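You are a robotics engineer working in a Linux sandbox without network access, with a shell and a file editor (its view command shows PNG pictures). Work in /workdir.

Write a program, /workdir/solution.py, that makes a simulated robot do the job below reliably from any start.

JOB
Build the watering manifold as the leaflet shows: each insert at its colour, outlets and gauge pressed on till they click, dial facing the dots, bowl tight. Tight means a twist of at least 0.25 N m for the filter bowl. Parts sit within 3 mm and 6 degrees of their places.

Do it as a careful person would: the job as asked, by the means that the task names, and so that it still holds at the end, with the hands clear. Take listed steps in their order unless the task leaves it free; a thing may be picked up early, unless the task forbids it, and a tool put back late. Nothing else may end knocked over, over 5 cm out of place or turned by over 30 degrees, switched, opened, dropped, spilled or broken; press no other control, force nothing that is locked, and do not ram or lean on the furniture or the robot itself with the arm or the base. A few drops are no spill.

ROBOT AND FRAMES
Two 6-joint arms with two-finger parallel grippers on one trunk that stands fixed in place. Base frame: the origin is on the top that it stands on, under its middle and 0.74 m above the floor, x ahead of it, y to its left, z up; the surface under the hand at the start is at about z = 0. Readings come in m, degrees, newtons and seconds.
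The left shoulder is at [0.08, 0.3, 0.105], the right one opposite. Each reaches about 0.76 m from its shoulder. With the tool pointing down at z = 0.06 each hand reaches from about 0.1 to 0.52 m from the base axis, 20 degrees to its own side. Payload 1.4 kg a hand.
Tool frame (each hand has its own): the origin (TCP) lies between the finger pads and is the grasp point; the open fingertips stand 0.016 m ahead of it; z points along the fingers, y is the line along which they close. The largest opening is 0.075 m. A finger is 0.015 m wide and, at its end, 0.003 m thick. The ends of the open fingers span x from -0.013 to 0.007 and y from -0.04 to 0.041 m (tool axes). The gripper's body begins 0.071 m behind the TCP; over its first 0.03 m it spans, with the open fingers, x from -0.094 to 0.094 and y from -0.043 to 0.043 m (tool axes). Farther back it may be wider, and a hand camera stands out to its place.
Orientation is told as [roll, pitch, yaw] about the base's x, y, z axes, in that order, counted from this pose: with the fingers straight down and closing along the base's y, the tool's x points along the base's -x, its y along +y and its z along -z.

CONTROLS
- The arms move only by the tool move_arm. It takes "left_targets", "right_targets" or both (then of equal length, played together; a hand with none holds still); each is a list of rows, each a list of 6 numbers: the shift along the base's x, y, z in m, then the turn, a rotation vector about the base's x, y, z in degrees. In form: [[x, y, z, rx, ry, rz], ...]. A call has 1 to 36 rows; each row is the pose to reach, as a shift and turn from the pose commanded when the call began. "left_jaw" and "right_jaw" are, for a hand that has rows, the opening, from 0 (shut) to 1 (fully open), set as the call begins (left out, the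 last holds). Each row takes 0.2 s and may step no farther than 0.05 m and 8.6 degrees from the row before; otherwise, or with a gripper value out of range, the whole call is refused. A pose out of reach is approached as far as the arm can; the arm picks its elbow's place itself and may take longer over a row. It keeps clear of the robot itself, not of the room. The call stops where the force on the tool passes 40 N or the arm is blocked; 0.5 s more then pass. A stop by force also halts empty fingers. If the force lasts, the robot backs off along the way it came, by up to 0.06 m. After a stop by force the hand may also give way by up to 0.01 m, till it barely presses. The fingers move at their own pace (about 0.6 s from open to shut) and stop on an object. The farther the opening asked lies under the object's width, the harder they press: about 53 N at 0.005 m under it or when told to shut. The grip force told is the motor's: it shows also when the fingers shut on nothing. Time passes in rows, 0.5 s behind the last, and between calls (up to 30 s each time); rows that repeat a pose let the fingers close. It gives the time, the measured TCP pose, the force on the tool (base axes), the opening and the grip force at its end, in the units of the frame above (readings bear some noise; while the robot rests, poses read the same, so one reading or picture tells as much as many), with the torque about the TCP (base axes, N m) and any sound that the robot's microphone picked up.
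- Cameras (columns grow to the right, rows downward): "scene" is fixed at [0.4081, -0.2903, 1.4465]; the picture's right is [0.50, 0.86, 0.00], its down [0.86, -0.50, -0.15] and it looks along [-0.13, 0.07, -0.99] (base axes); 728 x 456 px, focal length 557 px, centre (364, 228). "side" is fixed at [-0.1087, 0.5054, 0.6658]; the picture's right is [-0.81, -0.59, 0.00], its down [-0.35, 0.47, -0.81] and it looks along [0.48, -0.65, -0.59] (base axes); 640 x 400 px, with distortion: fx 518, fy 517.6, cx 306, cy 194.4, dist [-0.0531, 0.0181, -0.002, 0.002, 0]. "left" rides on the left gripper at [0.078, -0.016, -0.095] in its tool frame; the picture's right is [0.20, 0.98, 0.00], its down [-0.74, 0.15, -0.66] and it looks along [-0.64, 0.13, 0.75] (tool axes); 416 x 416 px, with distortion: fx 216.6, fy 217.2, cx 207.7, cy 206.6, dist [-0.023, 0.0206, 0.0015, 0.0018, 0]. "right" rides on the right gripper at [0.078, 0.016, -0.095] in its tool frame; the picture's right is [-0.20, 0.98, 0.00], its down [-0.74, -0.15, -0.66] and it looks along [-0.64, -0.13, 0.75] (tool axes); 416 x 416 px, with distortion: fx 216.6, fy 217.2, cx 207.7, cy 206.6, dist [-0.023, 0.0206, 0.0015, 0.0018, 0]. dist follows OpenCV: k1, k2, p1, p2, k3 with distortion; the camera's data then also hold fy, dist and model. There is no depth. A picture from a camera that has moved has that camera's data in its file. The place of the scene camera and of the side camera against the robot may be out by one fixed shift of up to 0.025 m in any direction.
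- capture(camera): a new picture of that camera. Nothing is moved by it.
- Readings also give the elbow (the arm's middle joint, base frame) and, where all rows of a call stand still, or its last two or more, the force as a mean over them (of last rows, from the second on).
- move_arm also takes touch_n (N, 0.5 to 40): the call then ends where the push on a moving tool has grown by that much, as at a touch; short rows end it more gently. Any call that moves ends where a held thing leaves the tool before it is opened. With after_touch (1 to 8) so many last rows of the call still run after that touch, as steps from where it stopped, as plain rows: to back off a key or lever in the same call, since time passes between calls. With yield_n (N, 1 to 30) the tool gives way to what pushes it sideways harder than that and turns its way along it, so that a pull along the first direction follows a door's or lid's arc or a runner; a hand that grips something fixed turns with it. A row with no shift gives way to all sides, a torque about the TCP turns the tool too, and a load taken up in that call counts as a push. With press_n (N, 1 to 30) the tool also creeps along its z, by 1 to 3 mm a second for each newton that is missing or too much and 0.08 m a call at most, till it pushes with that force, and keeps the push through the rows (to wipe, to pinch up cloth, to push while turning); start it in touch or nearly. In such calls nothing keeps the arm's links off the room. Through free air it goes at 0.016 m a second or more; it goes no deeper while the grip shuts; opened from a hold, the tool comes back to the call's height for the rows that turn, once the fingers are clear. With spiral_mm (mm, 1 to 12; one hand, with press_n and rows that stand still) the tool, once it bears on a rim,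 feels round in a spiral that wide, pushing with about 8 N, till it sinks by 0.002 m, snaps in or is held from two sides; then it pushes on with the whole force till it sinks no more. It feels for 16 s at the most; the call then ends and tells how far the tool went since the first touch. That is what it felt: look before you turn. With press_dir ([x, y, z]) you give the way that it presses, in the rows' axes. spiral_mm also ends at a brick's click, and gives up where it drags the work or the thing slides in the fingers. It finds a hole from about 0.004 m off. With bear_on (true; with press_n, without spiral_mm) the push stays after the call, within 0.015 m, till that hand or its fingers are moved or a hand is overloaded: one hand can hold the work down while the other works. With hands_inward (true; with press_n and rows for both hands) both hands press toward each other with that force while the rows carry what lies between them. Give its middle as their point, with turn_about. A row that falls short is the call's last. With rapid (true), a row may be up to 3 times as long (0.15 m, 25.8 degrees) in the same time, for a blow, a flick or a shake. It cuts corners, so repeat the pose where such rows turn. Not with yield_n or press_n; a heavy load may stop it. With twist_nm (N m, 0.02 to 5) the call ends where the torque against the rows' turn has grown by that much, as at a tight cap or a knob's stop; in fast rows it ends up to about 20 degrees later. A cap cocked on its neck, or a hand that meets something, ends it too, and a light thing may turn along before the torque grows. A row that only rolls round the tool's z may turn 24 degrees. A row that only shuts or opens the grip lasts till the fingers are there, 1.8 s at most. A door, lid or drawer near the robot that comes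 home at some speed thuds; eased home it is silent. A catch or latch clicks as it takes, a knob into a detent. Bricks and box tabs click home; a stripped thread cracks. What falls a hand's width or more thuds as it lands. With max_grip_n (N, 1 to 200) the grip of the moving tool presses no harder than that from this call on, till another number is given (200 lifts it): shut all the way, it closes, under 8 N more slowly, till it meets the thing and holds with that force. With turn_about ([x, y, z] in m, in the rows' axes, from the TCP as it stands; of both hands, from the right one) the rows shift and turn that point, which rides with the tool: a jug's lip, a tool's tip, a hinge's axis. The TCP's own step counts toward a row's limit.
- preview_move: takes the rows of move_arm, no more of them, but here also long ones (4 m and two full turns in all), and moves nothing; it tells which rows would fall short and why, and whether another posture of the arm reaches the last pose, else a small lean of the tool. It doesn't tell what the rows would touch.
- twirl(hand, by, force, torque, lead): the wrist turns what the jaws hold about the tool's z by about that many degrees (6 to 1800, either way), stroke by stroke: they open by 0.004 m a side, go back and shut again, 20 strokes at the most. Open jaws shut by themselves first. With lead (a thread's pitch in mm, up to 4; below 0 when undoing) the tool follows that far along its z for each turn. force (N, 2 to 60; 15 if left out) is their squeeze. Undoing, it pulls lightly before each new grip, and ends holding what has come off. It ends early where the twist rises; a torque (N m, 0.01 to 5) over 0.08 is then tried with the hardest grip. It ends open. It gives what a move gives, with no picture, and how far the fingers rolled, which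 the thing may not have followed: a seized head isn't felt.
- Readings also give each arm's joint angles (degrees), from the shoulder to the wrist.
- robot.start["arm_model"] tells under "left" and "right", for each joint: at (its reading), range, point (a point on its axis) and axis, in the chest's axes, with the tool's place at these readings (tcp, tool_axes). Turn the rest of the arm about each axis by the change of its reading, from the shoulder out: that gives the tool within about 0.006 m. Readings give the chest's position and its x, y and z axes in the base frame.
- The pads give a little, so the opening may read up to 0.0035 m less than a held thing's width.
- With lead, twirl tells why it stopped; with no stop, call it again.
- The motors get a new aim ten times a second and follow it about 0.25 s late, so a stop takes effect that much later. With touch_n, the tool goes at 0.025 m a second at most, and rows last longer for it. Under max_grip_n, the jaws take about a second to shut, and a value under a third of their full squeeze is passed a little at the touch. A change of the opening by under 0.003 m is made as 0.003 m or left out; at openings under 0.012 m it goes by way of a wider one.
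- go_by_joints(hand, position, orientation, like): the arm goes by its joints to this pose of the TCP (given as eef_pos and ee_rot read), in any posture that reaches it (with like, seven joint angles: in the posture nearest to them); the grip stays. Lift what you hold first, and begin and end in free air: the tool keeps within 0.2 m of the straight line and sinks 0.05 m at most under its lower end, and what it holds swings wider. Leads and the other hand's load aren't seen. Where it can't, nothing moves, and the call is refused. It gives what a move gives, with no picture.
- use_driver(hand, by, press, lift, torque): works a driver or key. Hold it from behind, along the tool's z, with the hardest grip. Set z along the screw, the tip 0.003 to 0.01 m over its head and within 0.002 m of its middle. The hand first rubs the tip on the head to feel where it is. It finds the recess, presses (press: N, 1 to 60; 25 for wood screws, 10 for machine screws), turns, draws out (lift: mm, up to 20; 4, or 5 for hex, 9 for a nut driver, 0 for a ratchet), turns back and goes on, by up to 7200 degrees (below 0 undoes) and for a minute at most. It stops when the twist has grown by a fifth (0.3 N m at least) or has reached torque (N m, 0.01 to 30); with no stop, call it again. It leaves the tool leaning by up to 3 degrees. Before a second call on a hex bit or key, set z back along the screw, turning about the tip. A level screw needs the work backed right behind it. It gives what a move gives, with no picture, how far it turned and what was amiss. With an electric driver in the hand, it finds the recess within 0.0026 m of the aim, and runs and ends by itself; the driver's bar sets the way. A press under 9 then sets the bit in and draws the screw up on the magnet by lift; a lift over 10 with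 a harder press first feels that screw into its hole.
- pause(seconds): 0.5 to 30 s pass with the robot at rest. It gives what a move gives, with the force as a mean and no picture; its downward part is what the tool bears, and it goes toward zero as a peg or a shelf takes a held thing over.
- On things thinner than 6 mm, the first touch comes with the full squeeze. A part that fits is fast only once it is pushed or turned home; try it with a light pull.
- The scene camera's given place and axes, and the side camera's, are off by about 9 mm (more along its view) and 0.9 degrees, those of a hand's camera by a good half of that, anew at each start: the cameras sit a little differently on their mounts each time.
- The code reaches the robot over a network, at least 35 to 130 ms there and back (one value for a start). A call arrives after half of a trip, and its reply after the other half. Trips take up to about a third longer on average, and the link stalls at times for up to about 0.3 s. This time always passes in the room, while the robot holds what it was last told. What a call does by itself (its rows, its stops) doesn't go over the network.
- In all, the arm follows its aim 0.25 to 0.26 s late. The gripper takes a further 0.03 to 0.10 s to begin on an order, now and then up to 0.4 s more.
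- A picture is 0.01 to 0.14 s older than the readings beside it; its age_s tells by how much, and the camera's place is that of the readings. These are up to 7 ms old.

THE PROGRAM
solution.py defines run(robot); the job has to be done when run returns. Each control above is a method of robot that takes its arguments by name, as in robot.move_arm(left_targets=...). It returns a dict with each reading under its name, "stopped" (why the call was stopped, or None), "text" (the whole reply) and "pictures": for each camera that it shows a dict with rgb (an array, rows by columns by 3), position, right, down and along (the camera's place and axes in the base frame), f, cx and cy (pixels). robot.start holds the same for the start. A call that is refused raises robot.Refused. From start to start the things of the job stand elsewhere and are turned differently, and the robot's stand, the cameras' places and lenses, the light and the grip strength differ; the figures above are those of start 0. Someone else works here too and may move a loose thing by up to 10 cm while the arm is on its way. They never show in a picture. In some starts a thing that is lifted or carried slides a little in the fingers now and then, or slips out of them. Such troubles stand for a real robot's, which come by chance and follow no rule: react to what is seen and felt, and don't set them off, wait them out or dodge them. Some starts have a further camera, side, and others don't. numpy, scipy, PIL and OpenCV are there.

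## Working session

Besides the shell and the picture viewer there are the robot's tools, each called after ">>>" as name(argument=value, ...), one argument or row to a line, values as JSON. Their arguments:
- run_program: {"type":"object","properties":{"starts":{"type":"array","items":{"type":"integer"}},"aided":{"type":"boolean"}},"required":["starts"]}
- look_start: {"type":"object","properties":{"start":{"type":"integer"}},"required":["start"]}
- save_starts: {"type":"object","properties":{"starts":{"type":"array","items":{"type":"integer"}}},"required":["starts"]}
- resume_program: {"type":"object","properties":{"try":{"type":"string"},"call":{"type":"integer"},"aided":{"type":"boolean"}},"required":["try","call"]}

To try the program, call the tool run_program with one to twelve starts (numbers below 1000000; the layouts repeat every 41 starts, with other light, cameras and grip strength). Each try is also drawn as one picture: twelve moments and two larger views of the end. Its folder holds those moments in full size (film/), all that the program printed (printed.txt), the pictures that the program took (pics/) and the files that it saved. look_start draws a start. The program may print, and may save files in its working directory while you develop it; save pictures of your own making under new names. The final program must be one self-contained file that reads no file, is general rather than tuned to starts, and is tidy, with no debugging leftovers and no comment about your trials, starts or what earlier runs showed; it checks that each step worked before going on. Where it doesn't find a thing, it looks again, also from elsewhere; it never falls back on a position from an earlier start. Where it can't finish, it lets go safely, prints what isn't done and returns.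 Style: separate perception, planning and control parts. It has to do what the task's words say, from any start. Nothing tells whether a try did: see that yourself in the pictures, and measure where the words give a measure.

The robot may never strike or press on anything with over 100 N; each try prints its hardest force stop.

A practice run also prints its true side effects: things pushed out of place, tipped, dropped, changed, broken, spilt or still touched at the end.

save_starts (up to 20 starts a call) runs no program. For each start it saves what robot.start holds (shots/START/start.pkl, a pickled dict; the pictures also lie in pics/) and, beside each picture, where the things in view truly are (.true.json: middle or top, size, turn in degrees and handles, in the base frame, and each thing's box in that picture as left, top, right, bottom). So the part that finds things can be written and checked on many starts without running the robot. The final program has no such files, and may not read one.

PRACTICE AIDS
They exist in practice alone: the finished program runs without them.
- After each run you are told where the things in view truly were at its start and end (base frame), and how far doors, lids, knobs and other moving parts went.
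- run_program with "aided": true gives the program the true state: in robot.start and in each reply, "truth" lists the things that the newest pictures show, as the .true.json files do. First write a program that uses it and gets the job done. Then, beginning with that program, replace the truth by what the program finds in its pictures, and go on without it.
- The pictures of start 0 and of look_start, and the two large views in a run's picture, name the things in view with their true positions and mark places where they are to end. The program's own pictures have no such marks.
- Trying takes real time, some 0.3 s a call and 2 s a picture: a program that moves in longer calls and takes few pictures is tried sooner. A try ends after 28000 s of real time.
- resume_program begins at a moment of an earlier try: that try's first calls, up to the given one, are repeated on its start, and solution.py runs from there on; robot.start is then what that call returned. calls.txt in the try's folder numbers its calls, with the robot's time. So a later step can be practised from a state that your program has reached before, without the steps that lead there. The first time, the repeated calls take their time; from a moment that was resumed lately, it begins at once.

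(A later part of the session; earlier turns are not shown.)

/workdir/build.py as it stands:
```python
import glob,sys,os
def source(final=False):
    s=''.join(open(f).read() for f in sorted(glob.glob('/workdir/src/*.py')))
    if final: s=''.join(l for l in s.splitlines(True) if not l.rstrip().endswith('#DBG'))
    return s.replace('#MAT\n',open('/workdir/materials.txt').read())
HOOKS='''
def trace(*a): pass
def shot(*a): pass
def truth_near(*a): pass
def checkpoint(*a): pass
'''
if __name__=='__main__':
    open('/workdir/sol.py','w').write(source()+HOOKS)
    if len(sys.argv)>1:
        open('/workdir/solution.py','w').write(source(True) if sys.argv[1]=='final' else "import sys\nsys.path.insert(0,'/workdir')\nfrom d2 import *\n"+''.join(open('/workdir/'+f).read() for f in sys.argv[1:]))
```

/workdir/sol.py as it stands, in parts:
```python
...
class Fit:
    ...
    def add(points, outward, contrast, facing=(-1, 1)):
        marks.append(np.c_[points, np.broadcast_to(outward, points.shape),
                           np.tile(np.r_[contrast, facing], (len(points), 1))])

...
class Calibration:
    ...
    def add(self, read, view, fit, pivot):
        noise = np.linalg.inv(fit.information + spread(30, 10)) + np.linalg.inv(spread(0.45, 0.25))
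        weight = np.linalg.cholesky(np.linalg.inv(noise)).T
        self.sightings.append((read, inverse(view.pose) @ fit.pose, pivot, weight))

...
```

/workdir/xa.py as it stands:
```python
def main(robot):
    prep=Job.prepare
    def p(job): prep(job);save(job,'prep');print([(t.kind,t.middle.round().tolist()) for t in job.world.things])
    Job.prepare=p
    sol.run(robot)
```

```bash
cd /workdir; cat src/d_planning.py
```

```text
# ======================================================================================
# Planning
# ======================================================================================

# ----- The room that the robot takes. -----

def lattice(low, high, spacing):
    """Points on the faces of a box."""
    lines = [np.linspace(a, b, int(np.ceil((b - a) / spacing)) + 1) for a, b in zip(low, high)]
    points = np.array(list(itertools.product(*lines)))
    return points[(np.isclose(points, low) | np.isclose(points, high)).any(1)]


@functools.lru_cache(maxsize=None)
def hand_points(side, narrowest, widest):
    """Points of the hand in the tool frame, for a range of openings, and a margin for each."""
    points = []
    for z in (16, 13, 9, 4, -2, -9, -17, -26, -38, -51, -64):
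        back = max(-7 - (FINGER_TIP - z) * 88 / 67, -95)
        outer = widest / 2 + np.interp(-z, -FINGER_Z, FINGER_THICK)
        for x in np.linspace(back, 7, int((7 - back) / (4.5 + (FINGER_TIP - z) / 8)) + 2):
            points += [(x, sign * y, z) for sign in (-1, 1) for y in {narrowest / 2, widest / 2, outer}]
    aside = 16 if side == "right" else -16
    camera = [(x, aside + y, z) for x, z in ((86, -86), (101, -108), (90, -125), (62, -102), (35, -115))
              for y in (-18, 0, 18)]
    points = np.vstack([points, lattice((-92, -45, -130), (4, 45, -71), 20), camera])
    return points, 1 + 6 * np.minimum((FINGER_TIP - points[:, 2]) / 90, 1)


def limb_points(links):
    """Centres of balls of LIMB_RADIUS that hold the forearm, the wrist and the motor that juts from it."""
    elbow, crank = links[2][:3, 3], place(links[2], (-60, 0, 60))
    wrist = place(links[3], [(0, 0, 74), (-40, 0, 74), (-80, 0, 62), (-80, 0, 86)])
    return np.vstack([elbow, np.linspace(crank, links[3][:3, 3], 4), wrist, place(links[5], (0, 0, 30))])


LIMB_RADIUS = 42.0


def to_segment(points, start, end):
    line = end - start
    return length(points - start - np.outer(np.clip((points - start) @ line / (line @ line), 0, 1), line))


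def fixed_solids(board):
    """The walls, the arms' feet and the mast between them."""
    solids = [Solid(shift(*point), np.array([radius, radius, 45.0]), True)
              for point, radius in zip(MAST, (55, 40, 40, 40, 40, 40, 40, 90, 90))]
    solids += [Solid(board @ shift(*(WORK_AREA[1] + 130) * side), np.array([*(2000 - 1900 * side), 2000.0]))
               for side in np.eye(2)]
    for x, y, _ in ARM_BASE.values():
        solids += [Solid(shift(x, y, 10), np.array([42.0, 105, 12])),
                   Solid(shift(x, y, 80), np.array([66.0, 66, 80]), True)]
    return solids


def arm_solids(side, joints):
    links = link_poses(side, joints)
    balls = np.vstack([np.linspace(links[1][:3, 3], links[2][:3, 3], 4), limb_points(links)])
    return [Solid(shift(*ball), np.full(3, LIMB_RADIUS + 12), True) for ball in balls] + [
        Solid(links[-1] @ shift(-44, 0, -57), np.array([62.0, 70, 83])),
        Solid(links[-1] @ shift(60, 0, -105), np.array([55.0, 45, 35]))]


def clearances(arm, room, joints, hand):
    """Height of the hand over the bench, and the gaps of hand and arm to the room and to itself."""
    links = arm.calibration.foot @ link_poses(arm.side, joints + arm.calibration.error(joints))
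    local, margins = hand
    points, limbs = place(links[-1], local), limb_points(links)
    own = min(to_segment(points, links[1][:3, 3], links[2][:3, 3]).min(), to_segment(points, *limbs[[1, 4]]).min())
    gaps = np.r_[room.gaps(points, margins), room.gaps(limbs, LIMB_RADIUS), own - LIMB_RADIUS]
    return min((points[:, 2] - margins).min(), limbs[:, 2].min() - LIMB_RADIUS), gaps


# ----- Routes through free air. -----

def raised(arm, joints, hand, height):
    """Joints that hold the hand's lowest point at the height, straight up if the arm can."""
    tool = arm.calibration.tool(joints)
    if place(tool, hand[0])[:, 2].min() >= height:
        return joints
    outward = unit((tool[:3, 3] - ARM_BASE[arm.side]) * (1, 1, 0))
    for tilt, back in sorted(itertools.product(range(0, 61, 5), range(0, 151, 25)), key=lambda way: way[0] + way[1] / 2):
        pose = nudged(tool, np.r_[-back * outward, tilt * np.cross(outward, UP)])
        option = arm.joints_for(shift(z=height - place(pose, hand[0])[:, 2].min()) @ pose)
        if joint_margin(option) > 1:
            return option
    return joints


def is_free(arm, room, path, hand, wanted):
    """Whether the path keeps the wanted gap, or near its ends the gap that it has there."""
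    steps = [path[0]]
    for start, end in zip(path, path[1:]):
        count = int(np.abs((end - start) * (1, 1, 1, 0.6, 0.5, 0.3)).max() / 2.5) + 1
        steps += list(np.linspace(start, end, count + 1)[1:])
    run = np.r_[0, np.cumsum(np.abs(np.diff(steps, axis=0)).max(1))]

    def least(joints):
        height, gaps = clearances(arm, room, joints, hand)
        return min(height, gaps.min())

    needed = np.minimum(wanted, np.minimum(least(steps[0]) + run / 2, least(steps[-1]) + (run[-1] - run) / 2) - 3)
    order = np.random.default_rng(0).permutation(len(steps))
    return all(least(steps[k]) >= needed[k] for k in order)


def plan_route(arm, room, goal, hand, cruise=95.0):
    """Joint waypoints from where the arm is to the goal: up, across and down. None if there is none."""
    start, random = arm.joints, np.random.default_rng(0)
    for wanted in (18, 8):
        for height in cruise + np.array([0, 35, 70, 120, 180]):
            first, last = raised(arm, start, hand, height), raised(arm, goal, hand, height)
            path = [start, first, raised(arm, (first + last) / 2, hand, height), last, goal]
            if is_free(arm, room, path, hand, wanted):
                return path[1:]
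        for scatter in np.linspace(5, 40, 120):
            first, last = (raised(arm, end, hand, random.uniform(0, cruise + 60)) for end in (start, goal))
            middle = np.clip((first + last) / 2 + random.normal(size=6) * scatter, JOINT_LOW + 3, JOINT_HIGH - 3)
            path = [start, first, raised(arm, middle, hand, cruise), last, goal]
            if is_free(arm, room, path, hand, wanted):
                return path[1:]
    return None


# ----- Places to look from and to wait at. -----

def stretch(joints):
    """A cost for an elbow that is nearly straight, where the arm sways and is hard to steer."""
    return np.maximum(48 - joints[..., 2], 0) / 8


def aimed(arm, point, tools, distances):
    """Joints that put the point into the open part of the picture, and the lines of sight."""
    mount = arm.calibration.mount
    sights = tools[:, :3, :3] @ mount[:3, :3] @ unit(np.array([0.03, -0.36, 1]))
    tools[:, :3, 3] = point - sights * distances[:, None] - tools[:, :3, :3] @ mount[:3, 3]
    return arm.joints_for(tools), sights


def viewpoints(arm, room, point, hand, distances=(170, 210, 260, 330), slant=0.0, avoid=None, axis=None):
    """Joint angles that show the point at about the slant from above, the handiest first.

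    They keep away from the eye that is to be avoided, and look along the axis if one is given.
    """
    radial = heading(point - ARM_BASE[arm.side])
    options = np.array(list(itertools.product(distances, range(-105, 106, 15), range(-65, 36, 10), (-25, 0, 25))))
    tools = np.array([hand_pose(point, radial + yaw, pitch) @ turn(0, roll) for _, yaw, pitch, roll in options])
    joints, sights = aimed(arm, point, tools, options[:, 0])
    cost = (options[:, 0] / 50 + np.abs(np.arccos(-sights[:, 2]) / RAD - slant) / 12
            + length((joints - arm.joints) / 120) + np.abs(options[:, 3]) / 50 + stretch(joints))
    if avoid is not None:
        cost += 6 * np.exp(-length(sights - unit(point - avoid)) ** 2 / 0.25)
    if axis is not None:
        cost += 25 * np.maximum(0.6 - np.abs(sights @ axis), 0)
    reachable = np.flatnonzero(joint_margin(joints) > 3)
    for k in reachable[np.argsort(cost[reachable])]:
        height, gaps = clearances(arm, room, joints[k], hand)
        ray = point - np.outer(np.arange(55, options[k, 0], 8), sights[k])
        if height > 45 and gaps.min() > 20 and room.gaps(ray).min() > 6:
            yield joints[k]


def calibration_views(arm, room, board, hand, seed, count=9):
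    """Postures that show the board and differ much from one another, in the order of a short tour."""
    random = np.random.default_rng(seed)
    points = place(board, random.uniform((-240, -10, 30), (80, -10, 30), (4000, 3)))
    tools = np.array([hand_pose(point, heading(point - ARM_BASE[arm.side]) + random.uniform(-100, 100),
                                random.uniform(-55, 35)) @ turn(0, random.uniform(-30, 30)) for point in points])
    distances = np.linspace(170, 420, len(points))
    joints, sights = aimed(arm, points, tools, distances)
    options = []
    for k in np.flatnonzero((joint_margin(joints) > 5) & (stretch(joints) < 1) & (sights[:, 2] < -0.55)):
        if distances[k] > 300 and len(options) > 150:
            break
        height, gaps = clearances(arm, room, joints[k], hand)
        if height > 85 and gaps.min() > 20:
            options.append(joints[k])
    if not options:
        return []
    options, weights = np.array(options), np.array([1.5, 1, 1, 1, 1.5, 0.6])
    plainest = np.argmin(np.abs(options[:, 4:]).sum(1) + np.abs(options[:, 1:4].sum(1) - 165))
    chosen = [options[plainest]]
    while len(chosen) < count:
        chosen.append(options[np.min([length((options - other) * weights) for other in chosen], axis=0).argmax()])
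    tour = [chosen.pop(0)]
    while chosen:
        tour.append(chosen.pop(np.argmin(length(np.array(chosen) - tour[-1]))))
    return tour


def bench_grid(world, spacing, nearest, farthest):
    """Points of the work area at such a distance from an arm's foot."""
    grid = np.dstack(np.meshgrid(np.arange(70.0, 720, spacing), np.arange(-760.0, 500, spacing), 0)).reshape(-1, 3)
    reach = np.min([length((grid - base)[:, :2]) for base in ARM_BASE.values()], axis=0)
    local = place(inverse(world.board), grid)[:, :2]
    inside = ((local > WORK_AREA[0] + 80) & (local < WORK_AREA[1] - 80)).all(1)
    return grid[inside & (reach > nearest) & (reach < farthest)]


def search_points(world, start):
    """Where to look for a lost part, from the start outward."""
    large = Room([solid for thing in world.things if thing.kind in ("board", "leaflet", "case") for solid in thing.solids])
    points = [point for point in bench_grid(world, 150, 60, 640) + 15 * UP if large.gaps(point[None]).min() > -20]
    return sorted([start, *points], key=lambda point: length(point - start))


def folded(swing):
    return np.array([swing, -35.0, 105, 80, 0, 0])


# ----- Where the parts go. -----

@dataclass(eq=False)
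class Seat:
    """A part's place on the board, told by the height of its foot."""
    kind: str
    name: str
    x: float
    clear: float            # just over its place
    entered: float          # as deep as it goes without force, or as the hand takes it
    home: float
    tilt: float = 90.0      # the most that the hand may be tilted on it
    lead_in: float = 1.5    # how far under the clear height a peg has to be in line
    fast: bool = False      # whether the part needs no more pushing or turning

    def pose(self, board, height=None):
        return board @ shift(self.x, 0, self.home if height is None else height)

    def holds(self, board, pose):
        """Whether a part at this pose stands in the seat, though perhaps not all the way down."""
        miss = gap(self.pose(board), pose)
        return (length(miss[:2]) < 3 and miss[2] < self.clear - self.home - 1.5 and lean(pose) < 8
                and (self.kind != "gauge" or abs(miss[5]) < 4))

    def has_cocked(self, board, part):
        """Whether the part is a ring that is part of the way down the neck."""
        return part.kind == "ring" and length(place(inverse(self.pose(board)), part.middle)[:2]) < 6 and part.middle[2] < NECK_TOP + 1

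    def is_filled(self, board, pose):
        return self.holds(board, pose) and -3 < pose[2, 3] - self.home < 2.1 and lean(pose) < 5


def leaflet_steps():
    """The seats that each step of the leaflet fills."""
    ports = list(zip(COLOURS, PORT_X))
    return [[Seat(colour, f"{colour} insert", x, PORT_TOP, 52, 43) for colour, x in ports],
            [Seat("outlet", f"outlet at the {colour} dot", x, 71, 43, 42) for colour, x in ports],
            [Seat("ring", "seal ring", HEAD_X, NECK_TOP, 58, 42, fast=True)],
            [Seat("screen", "filter screen", HEAD_X, NECK_TOP, 43, 42, lead_in=-0.8, fast=True)],
            [Seat("bowl", "filter bowl", HEAD_X, 115, 57, 48, tilt=26)],
            [Seat("gauge", "gauge", GAUGE_X, GAUGE_PORT_TOP, 47, 44)]]


def over_seat(seat, board, hold, mount, spin, height):
    """The tool's pose for a part at this height over its seat.

    A peg comes to its hole along the camera's line of sight, since a picture tells well what
    is in line, but not so well how far off it is.
    """
    tool = seat.pose(board, height) @ turn(2, spin) @ inverse(hold)
    if seat.kind in PEGS:
        sight = tool[:3, :3] @ (hold - mount)[:3, 3]
        slope = sight[:2] / max(-sight[2], length(sight[:2]))
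        tool[:2, 3] -= slope * np.clip(height - seat.clear, -seat.lead_in, 4)
    return tool


def stroke_ends(arm, room, hand, tool_at, now):
    """The spins between which the hand can turn freely, to either side of the present one."""
    ends = []
    for step in (6, -6):
        spin = now
        while abs(spin - now) < 260:
            joints = arm.joints_for(tool_at(spin + step))
            if joint_margin(joints) < 3 or clearances(arm, room, joints, hand)[1].min() < 3:
                break
            spin += step
        ends.append(spin)
    return ends


@dataclass(eq=False)
class Station:
    """A way for a part to rest. Any of the poses will do; the hand comes and goes from rise mm above."""
    poses: np.ndarray
    rise: float = 25.0
    cost: float = 0.0
    seat: Seat = None       # if the part is to be entered there


def spins(kind, pose):
    """The poses that look the same as this one."""
    return np.array([pose @ turn(2, angle) for angle in ([0] if kind == "gauge" else range(0, 360, 15))])


def free_spots(world, room, count=7):
    """Points of the bench with bare room around them, spread over where the arms reach well."""
    grid = bench_grid(world, 20, 170, 450)
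    free = np.array([room.gaps(point[None] + 10 * UP, enough=110).min() for point in grid])
    view = world.overview
    cluttered = cv2.blur((~view.bare() * view.fresh).astype(np.float32), (25, 25))
    keep = (free > 62) & (sample(cluttered, view.project(grid)) < 0.05)
    grid, merit, spots = grid[keep], free[keep] - 0.05 * length(grid[keep] - world.board[:3, 3]), []
    while len(grid) and len(spots) < count:
        spots.append(grid[merit.argmax()])
        far = length(grid - spots[-1]) > 105
        grid, merit = grid[far], merit[far]
    return spots


def resting_stations(kind, spots, lying_too):
    """Where a part can be put down in order to take it again in another way."""
    stations = []
    for x, y, _ in spots:
        if kind != "gauge":
            stations.append(Station(spins(kind, flat(x, y, 0)), cost=1.5))
        if lying_too and kind not in ("ring", "screen"):
            stations += [Station(spins(kind, lying(kind, x, y, yaw, 0, flip)), cost=2.0)
                         for yaw in range(0, 360, 30) for flip in range(1 + (kind == "gauge"))]
    return stations


def seat_stations(seat, board):
    """The seat as the end of a part's way and, for the gauge, as a stand in which it faces some other way."""
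    depth = seat.entered if seat.kind == "ring" else seat.home
    stands = [Station(spins(seat.kind, seat.pose(board, depth) @ turn(2, yaw)), seat.clear - depth + 8, 2.0 * (yaw > 0), seat)
              for yaw in range(0, 360 if seat.kind == "gauge" else 1, 20)]
    return stands[0], stands[1:]


# ----- Grasps, and chains of them that bring a part to its place. -----

@dataclass(eq=False)
class Grasp:
    """hold is the part's pose in the tool frame."""
    hold: np.ndarray
    width: float
    opening: float
    cost: float = 0.0

    @property
    def tilt(self):
        """Of the hand against the part's axis; positive if that raises the camera."""
        return np.arctan2(self.hold[0, 2], -self.hold[2, 2]) / RAD


TIP, PAD, HALFWAY, DEEP, DEEPEST = (1, 12.5), (-1, 10), (-1, 4), (-5, 0), (-9, -14)
ACROSS = (-70, -90, -110, 70, 90, 110)
TILTS = (0, -12, -24, -34, -42, -50, -58, 12, 24, 34, 40, 46, 54, *ACROSS, -122, -132, -141, 124)


def by_the_ends(tall, pad):
    return [(tall, shift(z=tall / 2) @ turn(0, way), pad, (0, 5, 10), 2) for way in (90, -90)]


# For each part: the width that is gripped, where on the part that is, which spot of the pads goes there,
# the hand's tilts, and a cost. The ring is soft, so it is taken by its wall. The costly grips get parts out
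# of corners and from afar.
GRIPS = {
    **dict.fromkeys(COLOURS, [(17, shift(z=z), pad, TILTS, cost) for z, pad, cost in ((20, PAD, 0), (21, TIP, 0.1), (24, TIP, 0.2))]
                    + by_the_ends(28, PAD)),
    "outlet": [(30, shift(z=z), pad, TILTS, cost)
               for z, pad, cost in ((26, PAD, 0), (30, PAD, 0.1), (22, DEEP, 0.2), (28, TIP, 0.3))]
              + [(30, shift(z=12), TIP, (-90, -110, -132, -141), 1)] + by_the_ends(54, HALFWAY),
    "ring": [(8.5, shift(0, y, 3), (0, FINGER_TIP), [0], 0) for y in (-23.7, 23.7)],
    "screen": [(24, shift(z=z), PAD, TILTS, cost) for z, cost in ((56, 0), (42, 0.1))],
    "bowl": [(49, shift(z=z), pad, TILTS, cost) for z, pad, cost in ((52, PAD, 0), (50, DEEP, 0.1), (45, DEEPEST, 0.2))]
            + [(49, shift(z=z), TIP, TILTS[13:], 1) for z in (28, 56)],
    "gauge": [(20, flat(0, 0, spin, 45), PAD, TILTS, 0) for spin in (0, 180)]
             + [(44, flat(0, 0, spin, 45), pad, TILTS, cost) for spin in (90, -90) for pad, cost in ((PAD, 0.3), (TIP, 0.4))]
             + [(44, shift(z=45) @ turn(1, skew) @ turn(2, spin), TIP, ACROSS, 1)
                for skew in (-50, -25, 25, 50) for spin in (90, -90)]
             + [(14, flat(0, 0, spin, 16), TIP, (90, 110), 1.5) for spin in (90, -90)],
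}


@functools.lru_cache(maxsize=None)
def grasps_for(kind):
    grasps = []
    for width, spot, (x, z), tilts, cost in GRIPS[kind]:
        for tilt, (slack, extra) in itertools.product(tilts, ((13, 0), (7, 0.8))):
            tool = spot @ DOWN @ turn(1, tilt) @ shift(-x, 0, -z)
            grasps.append(Grasp(inverse(tool), width, width + slack, cost + extra))
    return grasps


def between_fingers(hold, meant):
    """Where closing fingers put a part that lay a little off the hold that was meant."""
    middle = place(inverse(meant), (0, 0, 10))
    return nudged(meant, gap(meant, hold, middle) * (1, 0, 1, 0, 1, 0), (0, 0, 10))


@dataclass
class Transfer:
    """One pick and one put, each as the pose of the tool, and the cost of the chain that it begins."""
    arm: object
    grasp: Grasp
    pick: np.ndarray
    put: np.ndarray
    station: Station
    is_last: bool
    cost: float


def posture_costs(arm, station, grasps):
    """For each grasp and pose of a station: the tool's pose, the joints and how awkward they are."""
    tools = station.poses[None] @ np.array([inverse(grasp.hold) for grasp in grasps])[:, None]
    joints = arm.joints_for(tools)
    margin = np.minimum(joint_margin(joints), joint_margin(arm.joints_for(shift(z=station.rise) @ tools)))
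    cost = 1.5 * np.exp(-margin / 4) + np.abs(joints[..., 5]) / 400 + 3 * np.abs(tools[..., 2, 1]) + stretch(joints)
    if station.seat is not None:
        tilts = np.array([[grasp.tilt] for grasp in grasps])
        cost = cost + np.abs(tilts) / 60 + np.maximum(-tilts - 20, 0) / 25
        cost = np.where(np.abs(tilts) > station.seat.tilt, np.inf, cost)
    possible = (margin > 1.5) & (tools[..., 2, 2] < -0.4) & (np.abs(tools[..., 2, 1]) < 0.5)
    return tools, joints, np.where(possible, cost, np.inf)


def plan_transfer(kind, stations, arms, rooms, give=0.0, held=None, regrasp=False):
    """The first transfer of the best chain from the first station to the last, or None.

    The chain is chosen by the cost of its postures; its clearances are then checked, and it
    is chosen anew until all its links have been checked. The hand may overlap things by give.
    If the part is held already, held is the arm and the grasp that the chain begins with; it
    may then fall the last few mm onto the bench. With regrasp, that grasp goes to no seat.
    """
    grasps = grasps_for(kind) + ([held[1]] if held else [])
    holds = list(itertools.product(range(len(arms)), range(len(grasps))))
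    postures = [[posture_costs(arm, station, grasps) for arm in arms] for station in stations]
    costs = np.array([np.concatenate([cost.min(1) for _, _, cost in row]) for row in postures])
    hold_costs = np.array([2 + arms[a].reluctance + grasps[g].cost for a, g in holds])
    rest_costs = np.array([station.cost for station in stations])
    checked = {}
    if held:
        first = holds.index((arms.index(held[0]), len(grasps) - 1))
        costs[0] = np.inf
        costs[0, first], checked[0, first] = 0, None
        costs[[regrasp and station.seat is not None for station in stations], first] = np.inf

    def check(node, hold):
        a, g = holds[hold]
        tools, joints, cost = (table[g] for table in postures[node][a])
        hand = hand_points(arms[a].side, grasps[g].width, grasps[g].opening)
        costs[node, hold], checked[node, hold] = np.inf, None
        for k in np.argsort(cost):
            if cost[k] >= costs[node, hold] - 0.1:
                break
            height, gaps = clearances(arms[a], rooms[a], joints[k], hand)
            total = cost[k] + np.exp(-gaps / 4).sum() + max(-height, 0) / 4
            if height > (-0.3 - give / 3 if g < len(grasps_for(kind)) else -8) and gaps.min() > -give and total < costs[node, hold]:
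                costs[node, hold], checked[node, hold] = total, tools[k]

    while True:
        to_go = np.r_[np.full(len(stations) - 1, np.inf), 0]
        for _ in range(4):
            putting = costs + (to_go + rest_costs)[:, None]
            putting[0] = np.inf
            picking = costs + hold_costs + putting.min(0)
            to_go[:-1] = picking.min(1)[:-1]
        if np.isinf(to_go[0]):
            return None
        node, links = 0, []
        while node != len(stations) - 1 and len(links) < 10:
            hold = picking[node].argmin()
            links += [(node, hold), (putting[:, hold].argmin(), hold)]
            node = links[-1][0]
        unchecked = [link for link in links if link not in checked]
        if not unchecked:
            a, g = holds[links[0][1]]
            transfer = Transfer(arms[a], grasps[g], checked[links[0]], checked[links[1]], stations[links[1][0]],
                                len(links) == 2, to_go[0])
            transfer.chain = [(arms[holds[h][0]].side[0], round(grasps[holds[h][1]].tilt), round(lean(stations[n].poses[0]))) for n, h in links[1::2]]  #DBG
            return transfer
        for link in set(unchecked):
            check(*link)


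def room_for(arm, arms, world, without=None):
    """What an arm has to keep clear of, with the other arm where it waits."""
    others = [solid for other in arms if other is not arm for solid in arm_solids(other.side, other.waiting)]
    return Room(fixed_solids(world.board) + others + world.solids(without))


def plan_part(part, seat, arms, world, held=None, regrasp=False):
    """The next transfer on a part's way to its seat: straight there if that is handy, else by way of the bench."""
    rooms = [room_for(arm, arms, world, part) for arm in arms]
    first = Station(spins(part.kind, part.pose))
    last, stands = seat_stations(seat, world.board)
    best = plan_transfer(part.kind, [first, last], arms, rooms, 0, held, regrasp)
    if best is not None and best.cost < 8:
        return best
    spots = free_spots(world, rooms[0])
    for lying_too, give, enough in ((False, 0, 12), (True, 0, np.inf), (True, 2, np.inf), (True, 4, np.inf)):
        stations = [first, *resting_stations(part.kind, spots, lying_too), *stands, last]
        best = plan_transfer(part.kind, stations, arms, rooms, give, held, regrasp)
        if best is not None and best.cost < enough:
            break
    return best


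def plan_put_down(part, arms, world, held):
    """A transfer that lays the held part on a free spot of the bench, or None."""
    rooms = [room_for(arm, arms, world, part) for arm in arms]
    spots = free_spots(world, rooms[0])
    lowered = shift(*-part.middle[:2], -part.points[:, 2].min()) @ part.pose
    as_held = [Station(np.array([flat(x, y, yaw) @ lowered for yaw in range(0, 360, 30)])) for x, y, _ in spots]
    for station in resting_stations(part.kind, spots, True) + as_held:
        transfer = plan_transfer(part.kind, [Station(spins(part.kind, part.pose)), station], arms, rooms, 2, held)
        if transfer is not None:
            return transfer
    return None


def roomier(room, hand, tool, least):
    """A level shift of at least so many mm, and little more, that gives the hand more room."""
    points = place(tool, hand[0])
    steps = np.vstack([circle(least + extra, count=16) for extra in (0, 1, 2)])
    return shift(*min(steps, key=lambda step: np.exp(-room.gaps(points + step, hand[1]) / 2).sum() + 0.1 * length(step)))


def first_free(arm, room, hand, options):
    """The first of the options, each a run of tool poses, that the arm can go through. None if there is none."""
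    def is_clear(joints):
        height, gaps = clearances(arm, room, joints, hand)
        return height > 0 and gaps.min() > 3

    for tools in options:
        path = arm.joints_for(np.array(tools))
        if joint_margin(path).min() > 2 and stretch(path).max() < 3 and all(map(is_clear, path)):
            return tools
    return None


def plan_rake(arm, room, part):
    """Tool poses that lay the shut fingers, turned on their side, over a far part and draw it in."""
    outward = unit((part.middle - ARM_BASE[arm.side]) * (1, 1, 0))
    tip = np.r_[part.middle[:2], max(part.points[:, 2].max() - 10, 8)]
    options = []
    for beyond, pitch, roll in itertools.product((40, 32, 24, 16, 10), (-56, -62, -68), (90, -90)):
        tool = hand_pose(tip + beyond * outward, heading(outward), pitch) @ turn(2, roll) @ shift(z=-FINGER_TIP)
        options.append([shift(z=30) @ tool, tool, shift(*-(2 * beyond + 15) * outward) @ tool])
    return first_free(arm, room, hand_points(arm.side, 0, 0), options)


def plan_tamp(arm, room, seat, board, ring):
    """Tool poses that bring the fingertips down beside the neck, one of them onto the ring's high side."""
    hand, centre = hand_points(arm.side, TAMP_OPENING, TAMP_OPENING), seat.pose(board)[:3, 3]
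    yaws = [heading(ring.pose[:, 2]) + side + skew for skew in (0, 20, -20, 40, -40, 60, -60) for side in (90, -90)]
    return first_free(arm, room, hand, ([hand_pose(centre + (FINGER_TIP + z) * UP, yaw, pitch) for z in (35, 26, 8)]
                                        for yaw in yaws for pitch in (0, -20)))


TAMP_OPENING = 46
```

```bash
cd /workdir; cat t10.py; python3 build.py x0.py xa.py; python3 -m pyflakes sol.py 2>&1 | head; (time python3 t10.py) > /tmp/t10.out 2>&1; tail -60 /tmp/t10.out
```

```text
# planner feasibility on truth-corrected worlds
from d2 import *
import sys
W=pickle.load(open('worlds.pkl','rb'))
class FArm:
    def __init__(s,side):
        s.side=side;s.calibration=Calibration(side,np.eye(4));s.reluctance=0 if side=='right' else 2.5;s.joints=s.waiting=folded(-30 if side=='right' else 0)
    def joints_for(s,T): return s.calibration.readings_for(T)
def one(k):
    w=W[k];arms=[FArm('right'),FArm('left')];out=[];t0=time.time()
    for seat in sum(leaflet_steps(),[]):
        parts=w.loose(seat.kind)
        if parts:
            plans=[(plan_part(p,seat,arms,w),p) for p in parts[:1]];tr,p=min(plans,key=lambda x:x[0].cost if x[0] else 999)
            if tr is None or tr.cost>7 or len(tr.chain)>1: out.append('%s:%s'%(seat.kind,'NONE@%s'%p.middle.round() if tr is None else '%.0f '%tr.cost+'>'.join('%s%d%s'%(a,t,'_' if l>45 else '') for a,t,l in tr.chain)))
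            w.things.remove(p)
        w.things.append(Thing(seat.kind,seat.pose(w.board),mounted=True))
    print(k,'%.0fs'%(time.time()-t0),' | '.join(out),flush=True)
if __name__=='__main__':
    from multiprocessing import Pool
    Pool(2).map(one,list(map(int,sys.argv[1:])) or range(41),1)
python3.13: No module named pyflakes
1 6s bowl:11 r-122_>r-50>r-12 | gauge:8 l54
2 13s outlet:9 r90_>r40 | bowl:11 r-110_>r-50>r-12 | gauge:NONE@[ 418. -275.   10.]
0 19s outlet:9 r-122_>r40 | outlet:10 r70_>r40 | outlet:10 r-90_>r-58 | outlet:9 r110_>r40 | bowl:7 r54>r-24 | gauge:NONE@[ 601. -211.   10.]
4 11s outlet:11 r110_>r40 | bowl:9 l54>r-12 | gauge:17 r70_>r-58>r-24
5 8s bowl:11 r-141_>r-58>r-12 | gauge:NONE@[ 422. -110.   10.]
3 22s yellow:9 r-110_>r46 | outlet:9 r-132_>r40 | outlet:10 r54_>r40 | outlet:10 r90_>r-58 | bowl:9 l-58>r-12 | gauge:17 r70_>r-58>r-24
7 11s blue:9 r-110_>r46 | outlet:9 r-122_>r40 | bowl:11 r-132_>r-58>r-12 | gauge:17 r70_>r-58>r-24
6 14s outlet:8 r-90_>r40 | outlet:11 r-141_>r-58 | outlet:10 r-90_>r-58 | bowl:11 r-141_>r-58>r-24 | gauge:17 r124_>r-58>r-24
8 5s bowl:10 r-110_>r-58>r-12 | gauge:18 r-110_>r-58>r-24
9 6s red:9 r-110_>r46 | bowl:10 r90_>r54>r-12
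11 6s bowl:10 r-110_>r-58>r-12 | gauge:18 r70_>r-58>r-24
10 10s outlet:9 r-122_>r40 | outlet:10 r-110_>r-58 | bowl:9 l40>r-12 | gauge:17 r-110_>r-58>r-24
12 13s red:9 r70_>r46 | outlet:9 r-90_>r40 | outlet:8 r-58 | bowl:10 r-122_>r-58>r-12 | gauge:16 r-110_>r-58>r-24
14 17s outlet:NONE@[707. -23.  15.] | outlet:11 l-122_>r54 | outlet:10 r-110_>r40 | outlet:11 r-110_>r54 | bowl:10 l-58>r-12 | gauge:13 l54>r0
13 29s blue:11 r54 | yellow:15 r5_>r40 | outlet:10 r90_>r40 | bowl:12 r90_>r54>r-12 | gauge:12 r-90_>r-58
16 11s blue:13 r90_>r46 | outlet:9 r-122_>r40 | bowl:11 l40>r-12 | gauge:16 r70_>r-58>r-24
15 15s outlet:9 r-110_>r40 | outlet:12 r0_>r-58 | bowl:10 r-110_>r-58>r-12 | gauge:17 r-110_>r-58>r-24
18 5s bowl:11 r-141_>r-58>r-12 | gauge:12 r-58>r-24
17 15s outlet:9 r-110_>r40 | outlet:11 r-70_>r-58 | outlet:8 r-90_>r40 | bowl:9 l40>r-12 | gauge:16 r-110_>r-58>r-24
19 11s outlet:10 r-141_>r-58 | outlet:8 r40>r0 | bowl:6 r54>r-12 | gauge:17 r70_>r-58>r-24
20 16s outlet:9 r-90_>r40 | outlet:10 r70_>r-58 | outlet:10 r90_>r40 | bowl:10 r-110_>r-58>r-12
21 17s yellow:12 r54 | outlet:9 r-110_>r40 | outlet:11 r110_>r-58 | bowl:7 r46>r-12 | gauge:9 r0>r-24
22 17s white:NONE@[ 732. -149.    8.] | outlet:10 r54_>r-58 | bowl:11 r-122_>r-58>r-12 | gauge:16 r-110_>r-58>r-24
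23 22s outlet:8 r90_>r40 | outlet:10 r70_>r40 | outlet:11 r-110_>r-58 | outlet:8 r-90_>r40 | bowl:6 r54>r-12 | gauge:18 r-90_>r-58>r-24
24 23s blue:9 r54 | outlet:10 r-90_>r-58 | outlet:10 r90_>r40 | bowl:6 r54>r-12
25 18s outlet:9 r-122_>r40 | outlet:10 r-110_>r-58 | outlet:9 r-90_>r40 | outlet:9 r-90_>r40 | bowl:11 r-132_>r-58>r-12 | gauge:16 r124_>r-58>r-24
27 12s outlet:8 r70_>r40 | outlet:11 r-90_>r-58 | outlet:9 r-110_>r40 | bowl:9 l40>r-12
26 19s outlet:10 r-90_>r-58 | outlet:10 r54_>r40 | bowl:7 r-58>r-12 | gauge:NONE@[ 396. -154.   10.]
29 8s green:9 r-110_>r46 | outlet:9 r-90_>r40 | outlet:7 r-58 | bowl:6 r54>r-12
28 17s outlet:10 r70_>r40 | outlet:10 r-110_>r-58 | bowl:6 r-58>r-12 | gauge:18 r90_>r-58>r-24
30 13s blue:12 r70_>r40 | bowl:9 l54>r-12 | gauge:16 r-90_>r-58>r-24
31 8s bowl:12 r124_>r-50>r-12 | gauge:18 r-110_>r-58>r-24
32 18s outlet:8 r-110_>r40 | outlet:10 r-110_>r-58 | outlet:8 r90_>r40 | bowl:12 r-110_>r-58>r-12 | gauge:18 r-110_>r-58>r-24
33 18s outlet:9 r-122_>r46 | outlet:10 r-110_>r-58 | outlet:10 r90_>r40 | bowl:7 r-58>r-12 | gauge:17 r-110_>r-58>r-24
34 12s outlet:10 r-110_>r-58 | bowl:11 r-141_>r-58>r-12 | gauge:17 r70_>r-58>r-24
35 19s outlet:8 r-90_>r40 | outlet:10 r70_>r40 | outlet:10 r-122_>r-58 | bowl:7 r40>r-12 | gauge:17 r70_>r-58>r-24
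36 18s outlet:9 r-122_>r40 | outlet:10 r-110_>r-58 | outlet:9 r90_>r40 | bowl:11 r90_>r54>r-12 | gauge:16 r-110_>r-58>r-24
37 18s white:NONE@[746. -55.  14.] | outlet:10 r70_>r40 | outlet:10 r-110_>r-58 | outlet:10 r-90_>r-58 | bowl:6 r46>r-12 | gauge:17 r-110_>r-58>r-24
38 17s outlet:9 r-110_>r40 | outlet:10 r70_>r40 | outlet:10 r-90_>r-58 | bowl:7 r54>r-12 | gauge:17 r70_>r-58>r-24
39 11s outlet:8 r-110_>r40 | outlet:10 r-110_>r-58 | bowl:9 l54>r-12 | gauge:17 r70_>r-58>r-24
40 19s outlet:9 r-122_>r54 | outlet:10 r70_>r40 | outlet:11 r-90_>r-58 | bowl:8 r54>r-24 | gauge:17 r124_>r-58>r-24

real	5m1.610s
user	9m36.227s
sys	0m1.074s
```

```bash
cd /workdir; cat > lint.py <<'E'
import ast,sys,builtins,symtable,re
src=open(sys.argv[1]).read()
t=symtable.symtable(src,'x','exec')
G={s.get_name() for s in t.get_symbols() if s.is_assigned() or s.is_imported() or s.is_namespace()}|set(dir(builtins))
used=set()
def walk(t):
    for s in t.get_symbols():
        if s.is_referenced() and (s.is_global() or t.get_type()=='module'):
            used.add(s.get_name())
            if s.get_name() not in G: print('undefined',s.get_name(),'in',t.get_name())
        if t.get_type()=='function' and s.is_local() and not s.is_referenced() and s.get_name() not in('_','self') and not any(s.get_name() in [x.get_name() for x in c.get_symbols()] for c in t.get_children()): print('unused local',s.get_name(),'in',t.get_name())
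    for c in t.get_children(): walk(c)
walk(t)
print('unused globals',[g for g in G-set(dir(builtins))-used])
tree=ast.parse(src)
attrs={n.attr for n in ast.walk(tree) if isinstance(n,ast.Attribute) and isinstance(n.ctx,ast.Load)}
for c in ast.walk(tree):
    if isinstance(c,ast.ClassDef):
        for f in c.body:
            if isinstance(f,ast.FunctionDef) and not f.name.startswith('__') and f.name not in attrs: print('unused method',c.name,f.name)
st={n.attr for n in ast.walk(tree) if isinstance(n,ast.Attribute) and isinstance(n.ctx,ast.Store)}
print('stored never read',st-attrs)
print('long lines',[i+1 for i,l in enumerate(src.split('\n')) if len(l)>130])
E
python3 build.py final; cp solution.py /tmp/final.py; python3 lint.py /tmp/final.py; python3 build.py x0.py xa.py; cat build.py
for s in 22 37 14; do python3 - <<E
import json,glob
for f in glob.glob('shots/$s/pics/*scene*.true.json')+glob.glob('shots/$s/*scene*.true.json'):
    d=json.load(open(f)); d=d if isinstance(d,list) else d.get('things',d)
    for t in d:
        c=t.get('centre') or t.get('middle') or t.get('top')
        if c and c[0]>0.62: print($s,t['name'],c,t.get('tilt'))
E
done
grep -ah " verify " runs/028_*/out.txt | sed -e 's/  */ /g' | awk '{k=$3; if ($4=="insert") k="insert"; print k, $0}' | grep -e "^filter" -e "^seal" -e "^gauge"| cut -c1-190
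```

```text
unused local z in finger_points
unused local thick in finger_points
unused local looks in visible_pieces
unused local pixels in match
unused local .0 in genexpr
unused local .0 in genexpr
unused local .0 in genexpr
unused local .0 in genexpr
unused local .0 in genexpr
unused local name in genexpr
unused local .0 in genexpr
unused local now in misfit
unused local ball in hide_arm
unused local ring in hide_robot
unused local board in find_large
unused local ahead in find_large
unused local .0 in genexpr
unused local .0 in genexpr
unused local view in best_reading
unused local known in best_reading
unused local close in best_reading
unused local area in find_things
unused local .0 in genexpr
unused local .0 in genexpr
unused local .0 in genexpr
unused local .0 in genexpr
unused local kind in loose
unused local without in solids
unused local thing in forget
unused local .0 in genexpr
unused local same in merge
unused local .0 in genexpr
unused local spacing in lattice
unused local narrowest in hand_points
unused local outer in hand_points
unused local x in hand_points
unused local aside in hand_points
unused local board in fixed_solids
unused local .0 in genexpr
unused local .0 in genexpr
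unused local radial in viewpoints
unused local weights in calibration_views
unused local large in search_points
unused local pose in spins
unused local room in free_spots
unused local board in seat_stations
unused local depth in seat_stations
unused local tall in by_the_ends
unused local pad in by_the_ends
unused local regrasp in plan_transfer
unused local station in plan_transfer
unused local .0 in genexpr
unused local arm in room_for
unused local lowered in plan_put_down
unused local x in plan_put_down
unused local y in plan_put_down
unused local least in roomier
unused local ring in plan_tamp
unused local .0 in genexpr
unused local yaw in genexpr
unused local pitch in genexpr
unused local point in effects
unused local tool in effects
unused local .0 in genexpr
unused local .0 in genexpr
unused local .0 in genexpr
unused globals ['run', 'linear_sum_assignment', 'wrap', 'TILTS', 'insert_shape']
stored never read set()
long lines [1666, 1789, 1879]
import glob,sys,os
def source(final=False):
    s=''.join(open(f).read() for f in sorted(glob.glob('/workdir/src/*.py')))
    if final: s=''.join(l for l in s.splitlines(True) if not l.rstrip().endswith('#DBG'))
    return s.replace('#MAT\n',open('/workdir/materials.txt').read())
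HOOKS='''
def trace(*a): pass
def shot(*a): pass
def truth_near(*a): pass
def checkpoint(*a): pass
'''
if __name__=='__main__':
    open('/workdir/sol.py','w').write(source()+HOOKS)
    if len(sys.argv)>1:
        open('/workdir/solution.py','w').write(source(True) if sys.argv[1]=='final' else "import sys\nsys.path.insert(0,'/workdir')\nfrom d2 import *\n"+''.join(open('/workdir/'+f).read() for f in sys.argv[1:]))
14 barbed outlet [0.726, 0.007, 0.015] 90
14 barbed outlet [0.644, 0.088, 0.015] 90
14 barbed outlet [0.627, 0.173, 0.015] 90
seal 573/751s verify seal ring [ 0.6 -0.7 0.3 -0.5 0.7 5.2] 89 0.536 ((ring [341. -55. 45.] 0 -74))
filter 610/792s verify filter screen [-0.9 0.6 0.6 1. 1.1 0.4] 89 0.873 ((screen [342. -55. 77.] 0 -178) (ring [341. -55. 45.] 0 -74))
filter 786/1033s verify filter bowl [-0.1 -0.1 -0.7 0.2 0.3 -3.1] 138 0.896 ((screen [342. -55. 77.] 0 -178) (ring [341. -55. 45.] 0 -74) (bowl [342. -55. 87.] 0 135))
seal 598/719s verify seal ring [-0.1 -1. 9.9 10.2 3.2 -0.3] 169 0.918 ((ring [ 342. -155. 53.] 15 -110))
seal 601/723s verify seal ring [ 1.1 -1.1 8.9 12.9 7.1 -3.8] 175 0.907 ((ring [ 342. -155. 53.] 15 -110))
seal 604/728s verify seal ring [-0.4 -0. 7.6 13. 5.5 0.9] 168 0.87 ((ring [ 342. -155. 53.] 15 -110))
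seal 718/872s verify seal ring [-0.6 -0.2 0.4 0.6 -0.2 -1.8] 122 0.652 ((ring [ 343. -155. 45.] 0 -111))
filter 761/917s verify filter screen [ 0.3 -0.7 -0. -0.9 -0.2 -10.4] 111 0.867 ((screen [ 342. -155. 77.] 0 133) (ring [ 343. -155. 45.] 0 -111))
filter 935/1164s verify filter bowl [ 0.1 0.4 0. 0.2 -0.1 -1.7] 151 0.868 ((screen [ 342. -155. 77.] 0 133) (ring [ 343. -155. 45.] 0 -111) (bowl [ 342. -155. 87.] 0 129))
gauge 1022/1294s verify gauge [ 1.3 0.8 2.3 0.9 -0.2 -0.4] 123 0.778 ((gauge [ 342. -220. 80.] 0 -89))
gauge 1046/1324s verify gauge [ 0.5 -0.6 1.5 -1. -1.2 -0.8] 93 0.732 ((gauge [ 342. -220. 79.] 0 -91))
seal 775/1152s verify seal ring [ 0.6 -1.2 0.8 1.3 0.4 -1.8] 131 0.749 ((ring [341. -56. 45.] 0 -135))
filter 887/1264s verify filter screen [-0.5 -0. 0.5 0.4 0.2 2.7] 104 0.912 ((screen [342. -55. 77.] 0 59) (ring [341. -56. 45.] 0 -135))
filter 1046/1499s verify filter bowl [ 0.1 0. -0.1 0.4 -0.2 3.6] 153 0.89 ((screen [342. -55. 77.] 0 59) (ring [341. -56. 45.] 0 -135) (bowl [342. -55. 87.] 0 169))
gauge 1119/1594s verify gauge [-0. -0.1 0.7 -0.3 0.9 -0.5] 103 0.656 ((gauge [ 342. -120. 79.] 0 -90))
seal 573/790s verify seal ring [ 0.2 -0.9 0.9 1.6 0.3 1. ] 121 0.729 ((ring [ 341. -155. 45.] 0 -163))
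filter 611/834s verify filter screen [ 1. -2.8 -0.3 -3.4 -0.9 2.3] 103 0.936 ((screen [ 342. -155. 77.] 0 129) (ring [ 341. -155. 45.] 0 -163))
filter 787/1102s verify filter bowl [-0.3 0.2 -1.3 -0.3 0.6 5. ] 139 0.818 ((screen [ 342. -155. 77.] 0 129) (ring [ 341. -155. 45.] 0 -163) (bowl [ 342. -155. 87.] 0 173))
gauge 851/1199s verify gauge [ -0.8 -3.4 3.4 -1.8 -6.9 -167.9] 59 0.461 ((gauge [ 342. -220. 80.] 0 108))
gauge 854/1203s verify gauge [ -0.1 -1.1 2.1 1.8 -3.9 -168.5] 78 0.614 ((gauge [ 342. -220. 80.] 0 108))
gauge 889/1266s verify gauge [ -2.9 2.2 9.7 6.2 -0.1 105.6] 12 0.141 ()
gauge 892/1270s verify gauge [ 0.3 0.3 2.4 -1.3 -0.3 177.4] 10 0.0787 ()
gauge 981/1416s verify gauge [ -0.7 -3.4 3.5 -1.5 -6.8 -166.8] 70 0.534 ((gauge [ 342. -220. 80.] 0 109))
gauge 984/1421s verify gauge [ -0.5 -0.1 2.7 1.3 -1.7 -168.8] 67 0.536 ((gauge [ 342. -220. 80.] 0 109))
gauge 1044/1513s verify gauge [-0.6 0.2 0.6 0.1 1.5 0.2] 96 0.762 ((gauge [ 342. -220. 79.] 0 -90))
seal 554/755s verify seal ring [ 0.1 -0.9 2.2 0.4 0. -2.1] 132 0.737 ((ring [ 343. -155. 45.] 0 -133))
filter 595/801s verify filter screen [ 0.1 0.4 -0.7 0.4 0.1 3.9] 103 0.904 ((screen [ 342. -155. 77.] 0 58) (ring [ 343. -155. 45.] 0 -133))
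filter 751/1033s verify filter bowl [ 0.1 0.3 -0.7 0.2 -0.3 1.8] 143 0.872 ((screen [ 342. -155. 77.] 0 58) (ring [ 343. -155. 45.] 0 -134) (bowl [ 342. -155. 87.] 0 -75))
seal 739/1021s verify seal ring [-0.3 -0.6 1.9 1. 0.2 0.7] 142 0.811 ((ring [ 342. -155. 45.] 0 139))
filter 776/1060s verify filter screen [ 1.1 -2.1 -0.3 -2.7 -1. -1.6] 108 0.908 ((screen [ 342. -155. 77.] 0 14) (ring [ 342. -155. 45.] 0 139))
filter 926/1283s verify filter bowl [ 0.4 -0.2 -1.4 -0.3 -0.7 -6.5] 142 0.826 ((screen [ 342. -155. 77.] 0 14) (ring [ 342. -155. 45.] 0 139) (bowl [ 342. -155. 87.] 0 -75))
gauge 999/1384s verify gauge [ 1.2 -0.8 1.8 -1. -1.4 -0.6] 87 0.69 ((gauge [ 342. -220. 79.] 0 -90))
seal 645/916s verify seal ring [-0.1 -1.1 1.6 1.9 0.8 1.9] 130 0.743 ((ring [342. -55. 45.] 0 117))
filter 699/971s verify filter screen [-0.2 0.2 0.1 0.1 0.5 -2.3] 100 0.855 ((screen [342. -55. 77.] 0 120) (ring [342. -55. 45.] 0 117))
filter 854/1202s verify filter bowl [-0.1 -0. -0.6 0.1 -0. -5.1] 141 0.855 ((screen [342. -55. 77.] 0 120) (ring [342. -55. 45.] 0 116) (bowl [342. -55. 87.] 0 147))
gauge 927/1297s verify gauge [-0.7 0.1 0.8 0.3 1.7 -0.4] 102 0.654 ((gauge [ 342. -120. 79.] 0 -90))
seal 591/791s verify seal ring [ 0.4 -0.5 1.9 0.7 0.7 0.2] 127 0.702 ((ring [ 342. -155. 45.] 0 -87))
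filter 632/835s verify filter screen [ 1.2 -2.4 -0.3 -2.9 -1.2 -3.7] 106 0.93 ((screen [ 342. -155. 77.] 0 -84) (ring [ 342. -155. 45.] 0 -87))
filter 805/1076s verify filter bowl [ 0.6 0.2 -1.3 0.3 -0.8 -0.6] 141 0.829 ((screen [ 342. -155. 77.] 0 -84) (ring [ 342. -155. 45.] 0 -87) (bowl [ 342. -155. 87.] 0 -139))
gauge 867/1160s verify gauge [ 1.7 -2.6 3.2 2.8 -5.8 -163.7] 76 0.585 ((gauge [ 342. -220. 80.] 0 111))
gauge 870/1165s verify gauge [ -0.1 -0.7 2.5 1.3 -2.9 -166.5] 63 0.504 ((gauge [ 342. -220. 80.] 0 111))
gauge 904/1225s verify gauge [ 0.5 -0.1 -3.3 -0.8 0.3 166.6] 10 0.0662 ()
gauge 907/1230s verify gauge [ -0.4 8.7 6.5 5.5 -17.9 155.1] 16 0.174 ()
seal 519/679s verify seal ring [ 0.2 -0.4 2.2 -0.4 0.4 1.8] 134 0.684 ((ring [342. -55. 45.] 0 -138))
filter 562/726s verify filter screen [ 0. -0. 0.1 -0.1 0. 20.9] 112 0.862 ((screen [342. -55. 77.] 0 25) (ring [342. -55. 45.] 0 -138))
filter 753/1002s verify filter bowl [ 0.1 0.1 0.1 0.4 -0.4 1.3] 152 0.864 ((screen [342. -55. 77.] 0 25) (ring [342. -55. 45.] 0 -138) (bowl [342. -55. 87.] 0 -125))
gauge 869/1149s verify gauge [-0.1 -1.6 1.5 -2.2 0. -0.2] 91 0.689 ((gauge [ 342. -120. 79.] 0 -90))
seal 632/856s verify seal ring [ 0.2 -1. 11.1 10.8 1.9 -0.9] 141 0.815 ((ring [ 341. -155. 55.] 17 -118))
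seal 635/860s verify seal ring [ 0.4 -0.2 9.9 15.1 7.8 2. ] 160 0.829 ((ring [ 341. -155. 55.] 17 -118))
seal 638/864s verify seal ring [-0. 0.1 9.1 13.8 5.5 0.1] 184 0.934 ((ring [ 341. -155. 55.] 17 -118))
seal 605/831s verify seal ring [ 0.5 -1.2 1.5 1.3 -0.2 1.3] 136 0.773 ((ring [ 341. -156. 45.] 0 179))
filter 664/893s verify filter screen [ 0.8 -2.1 -0.7 -2.5 -0.9 -1.9] 110 0.917 ((screen [ 342. -155. 77.] 0 158) (ring [ 341. -156. 45.] 0 179))
filter 805/1100s verify filter bowl [ 0.5 0. -1.1 0.5 -0.5 -3. ] 155 0.881 ((screen [ 342. -155. 77.] 0 158) (ring [ 341. -156. 45.] 0 179) (bowl [ 342. -155. 87.] 0 -76))
gauge 911/1216s verify gauge [ -0. 0. -2.8 0.1 0.1 -18. ] 6 0.0508 ()
gauge 914/1221s verify gauge [ -0.6 0.2 -3.2 -1.1 0.4 -172. ] 10 0.08 ()
gauge 993/1328s verify gauge [ 0.5 0.4 2.1 0.4 0.6 -1.1] 116 0.734 ((gauge [ 342. -220. 80.] 0 -89))
gauge 1013/1357s verify gauge [ 2.2 -0.4 2. -0.5 -2.7 -0.1] 99 0.78 ((gauge [ 342. -220. 79.] 0 -89))
```

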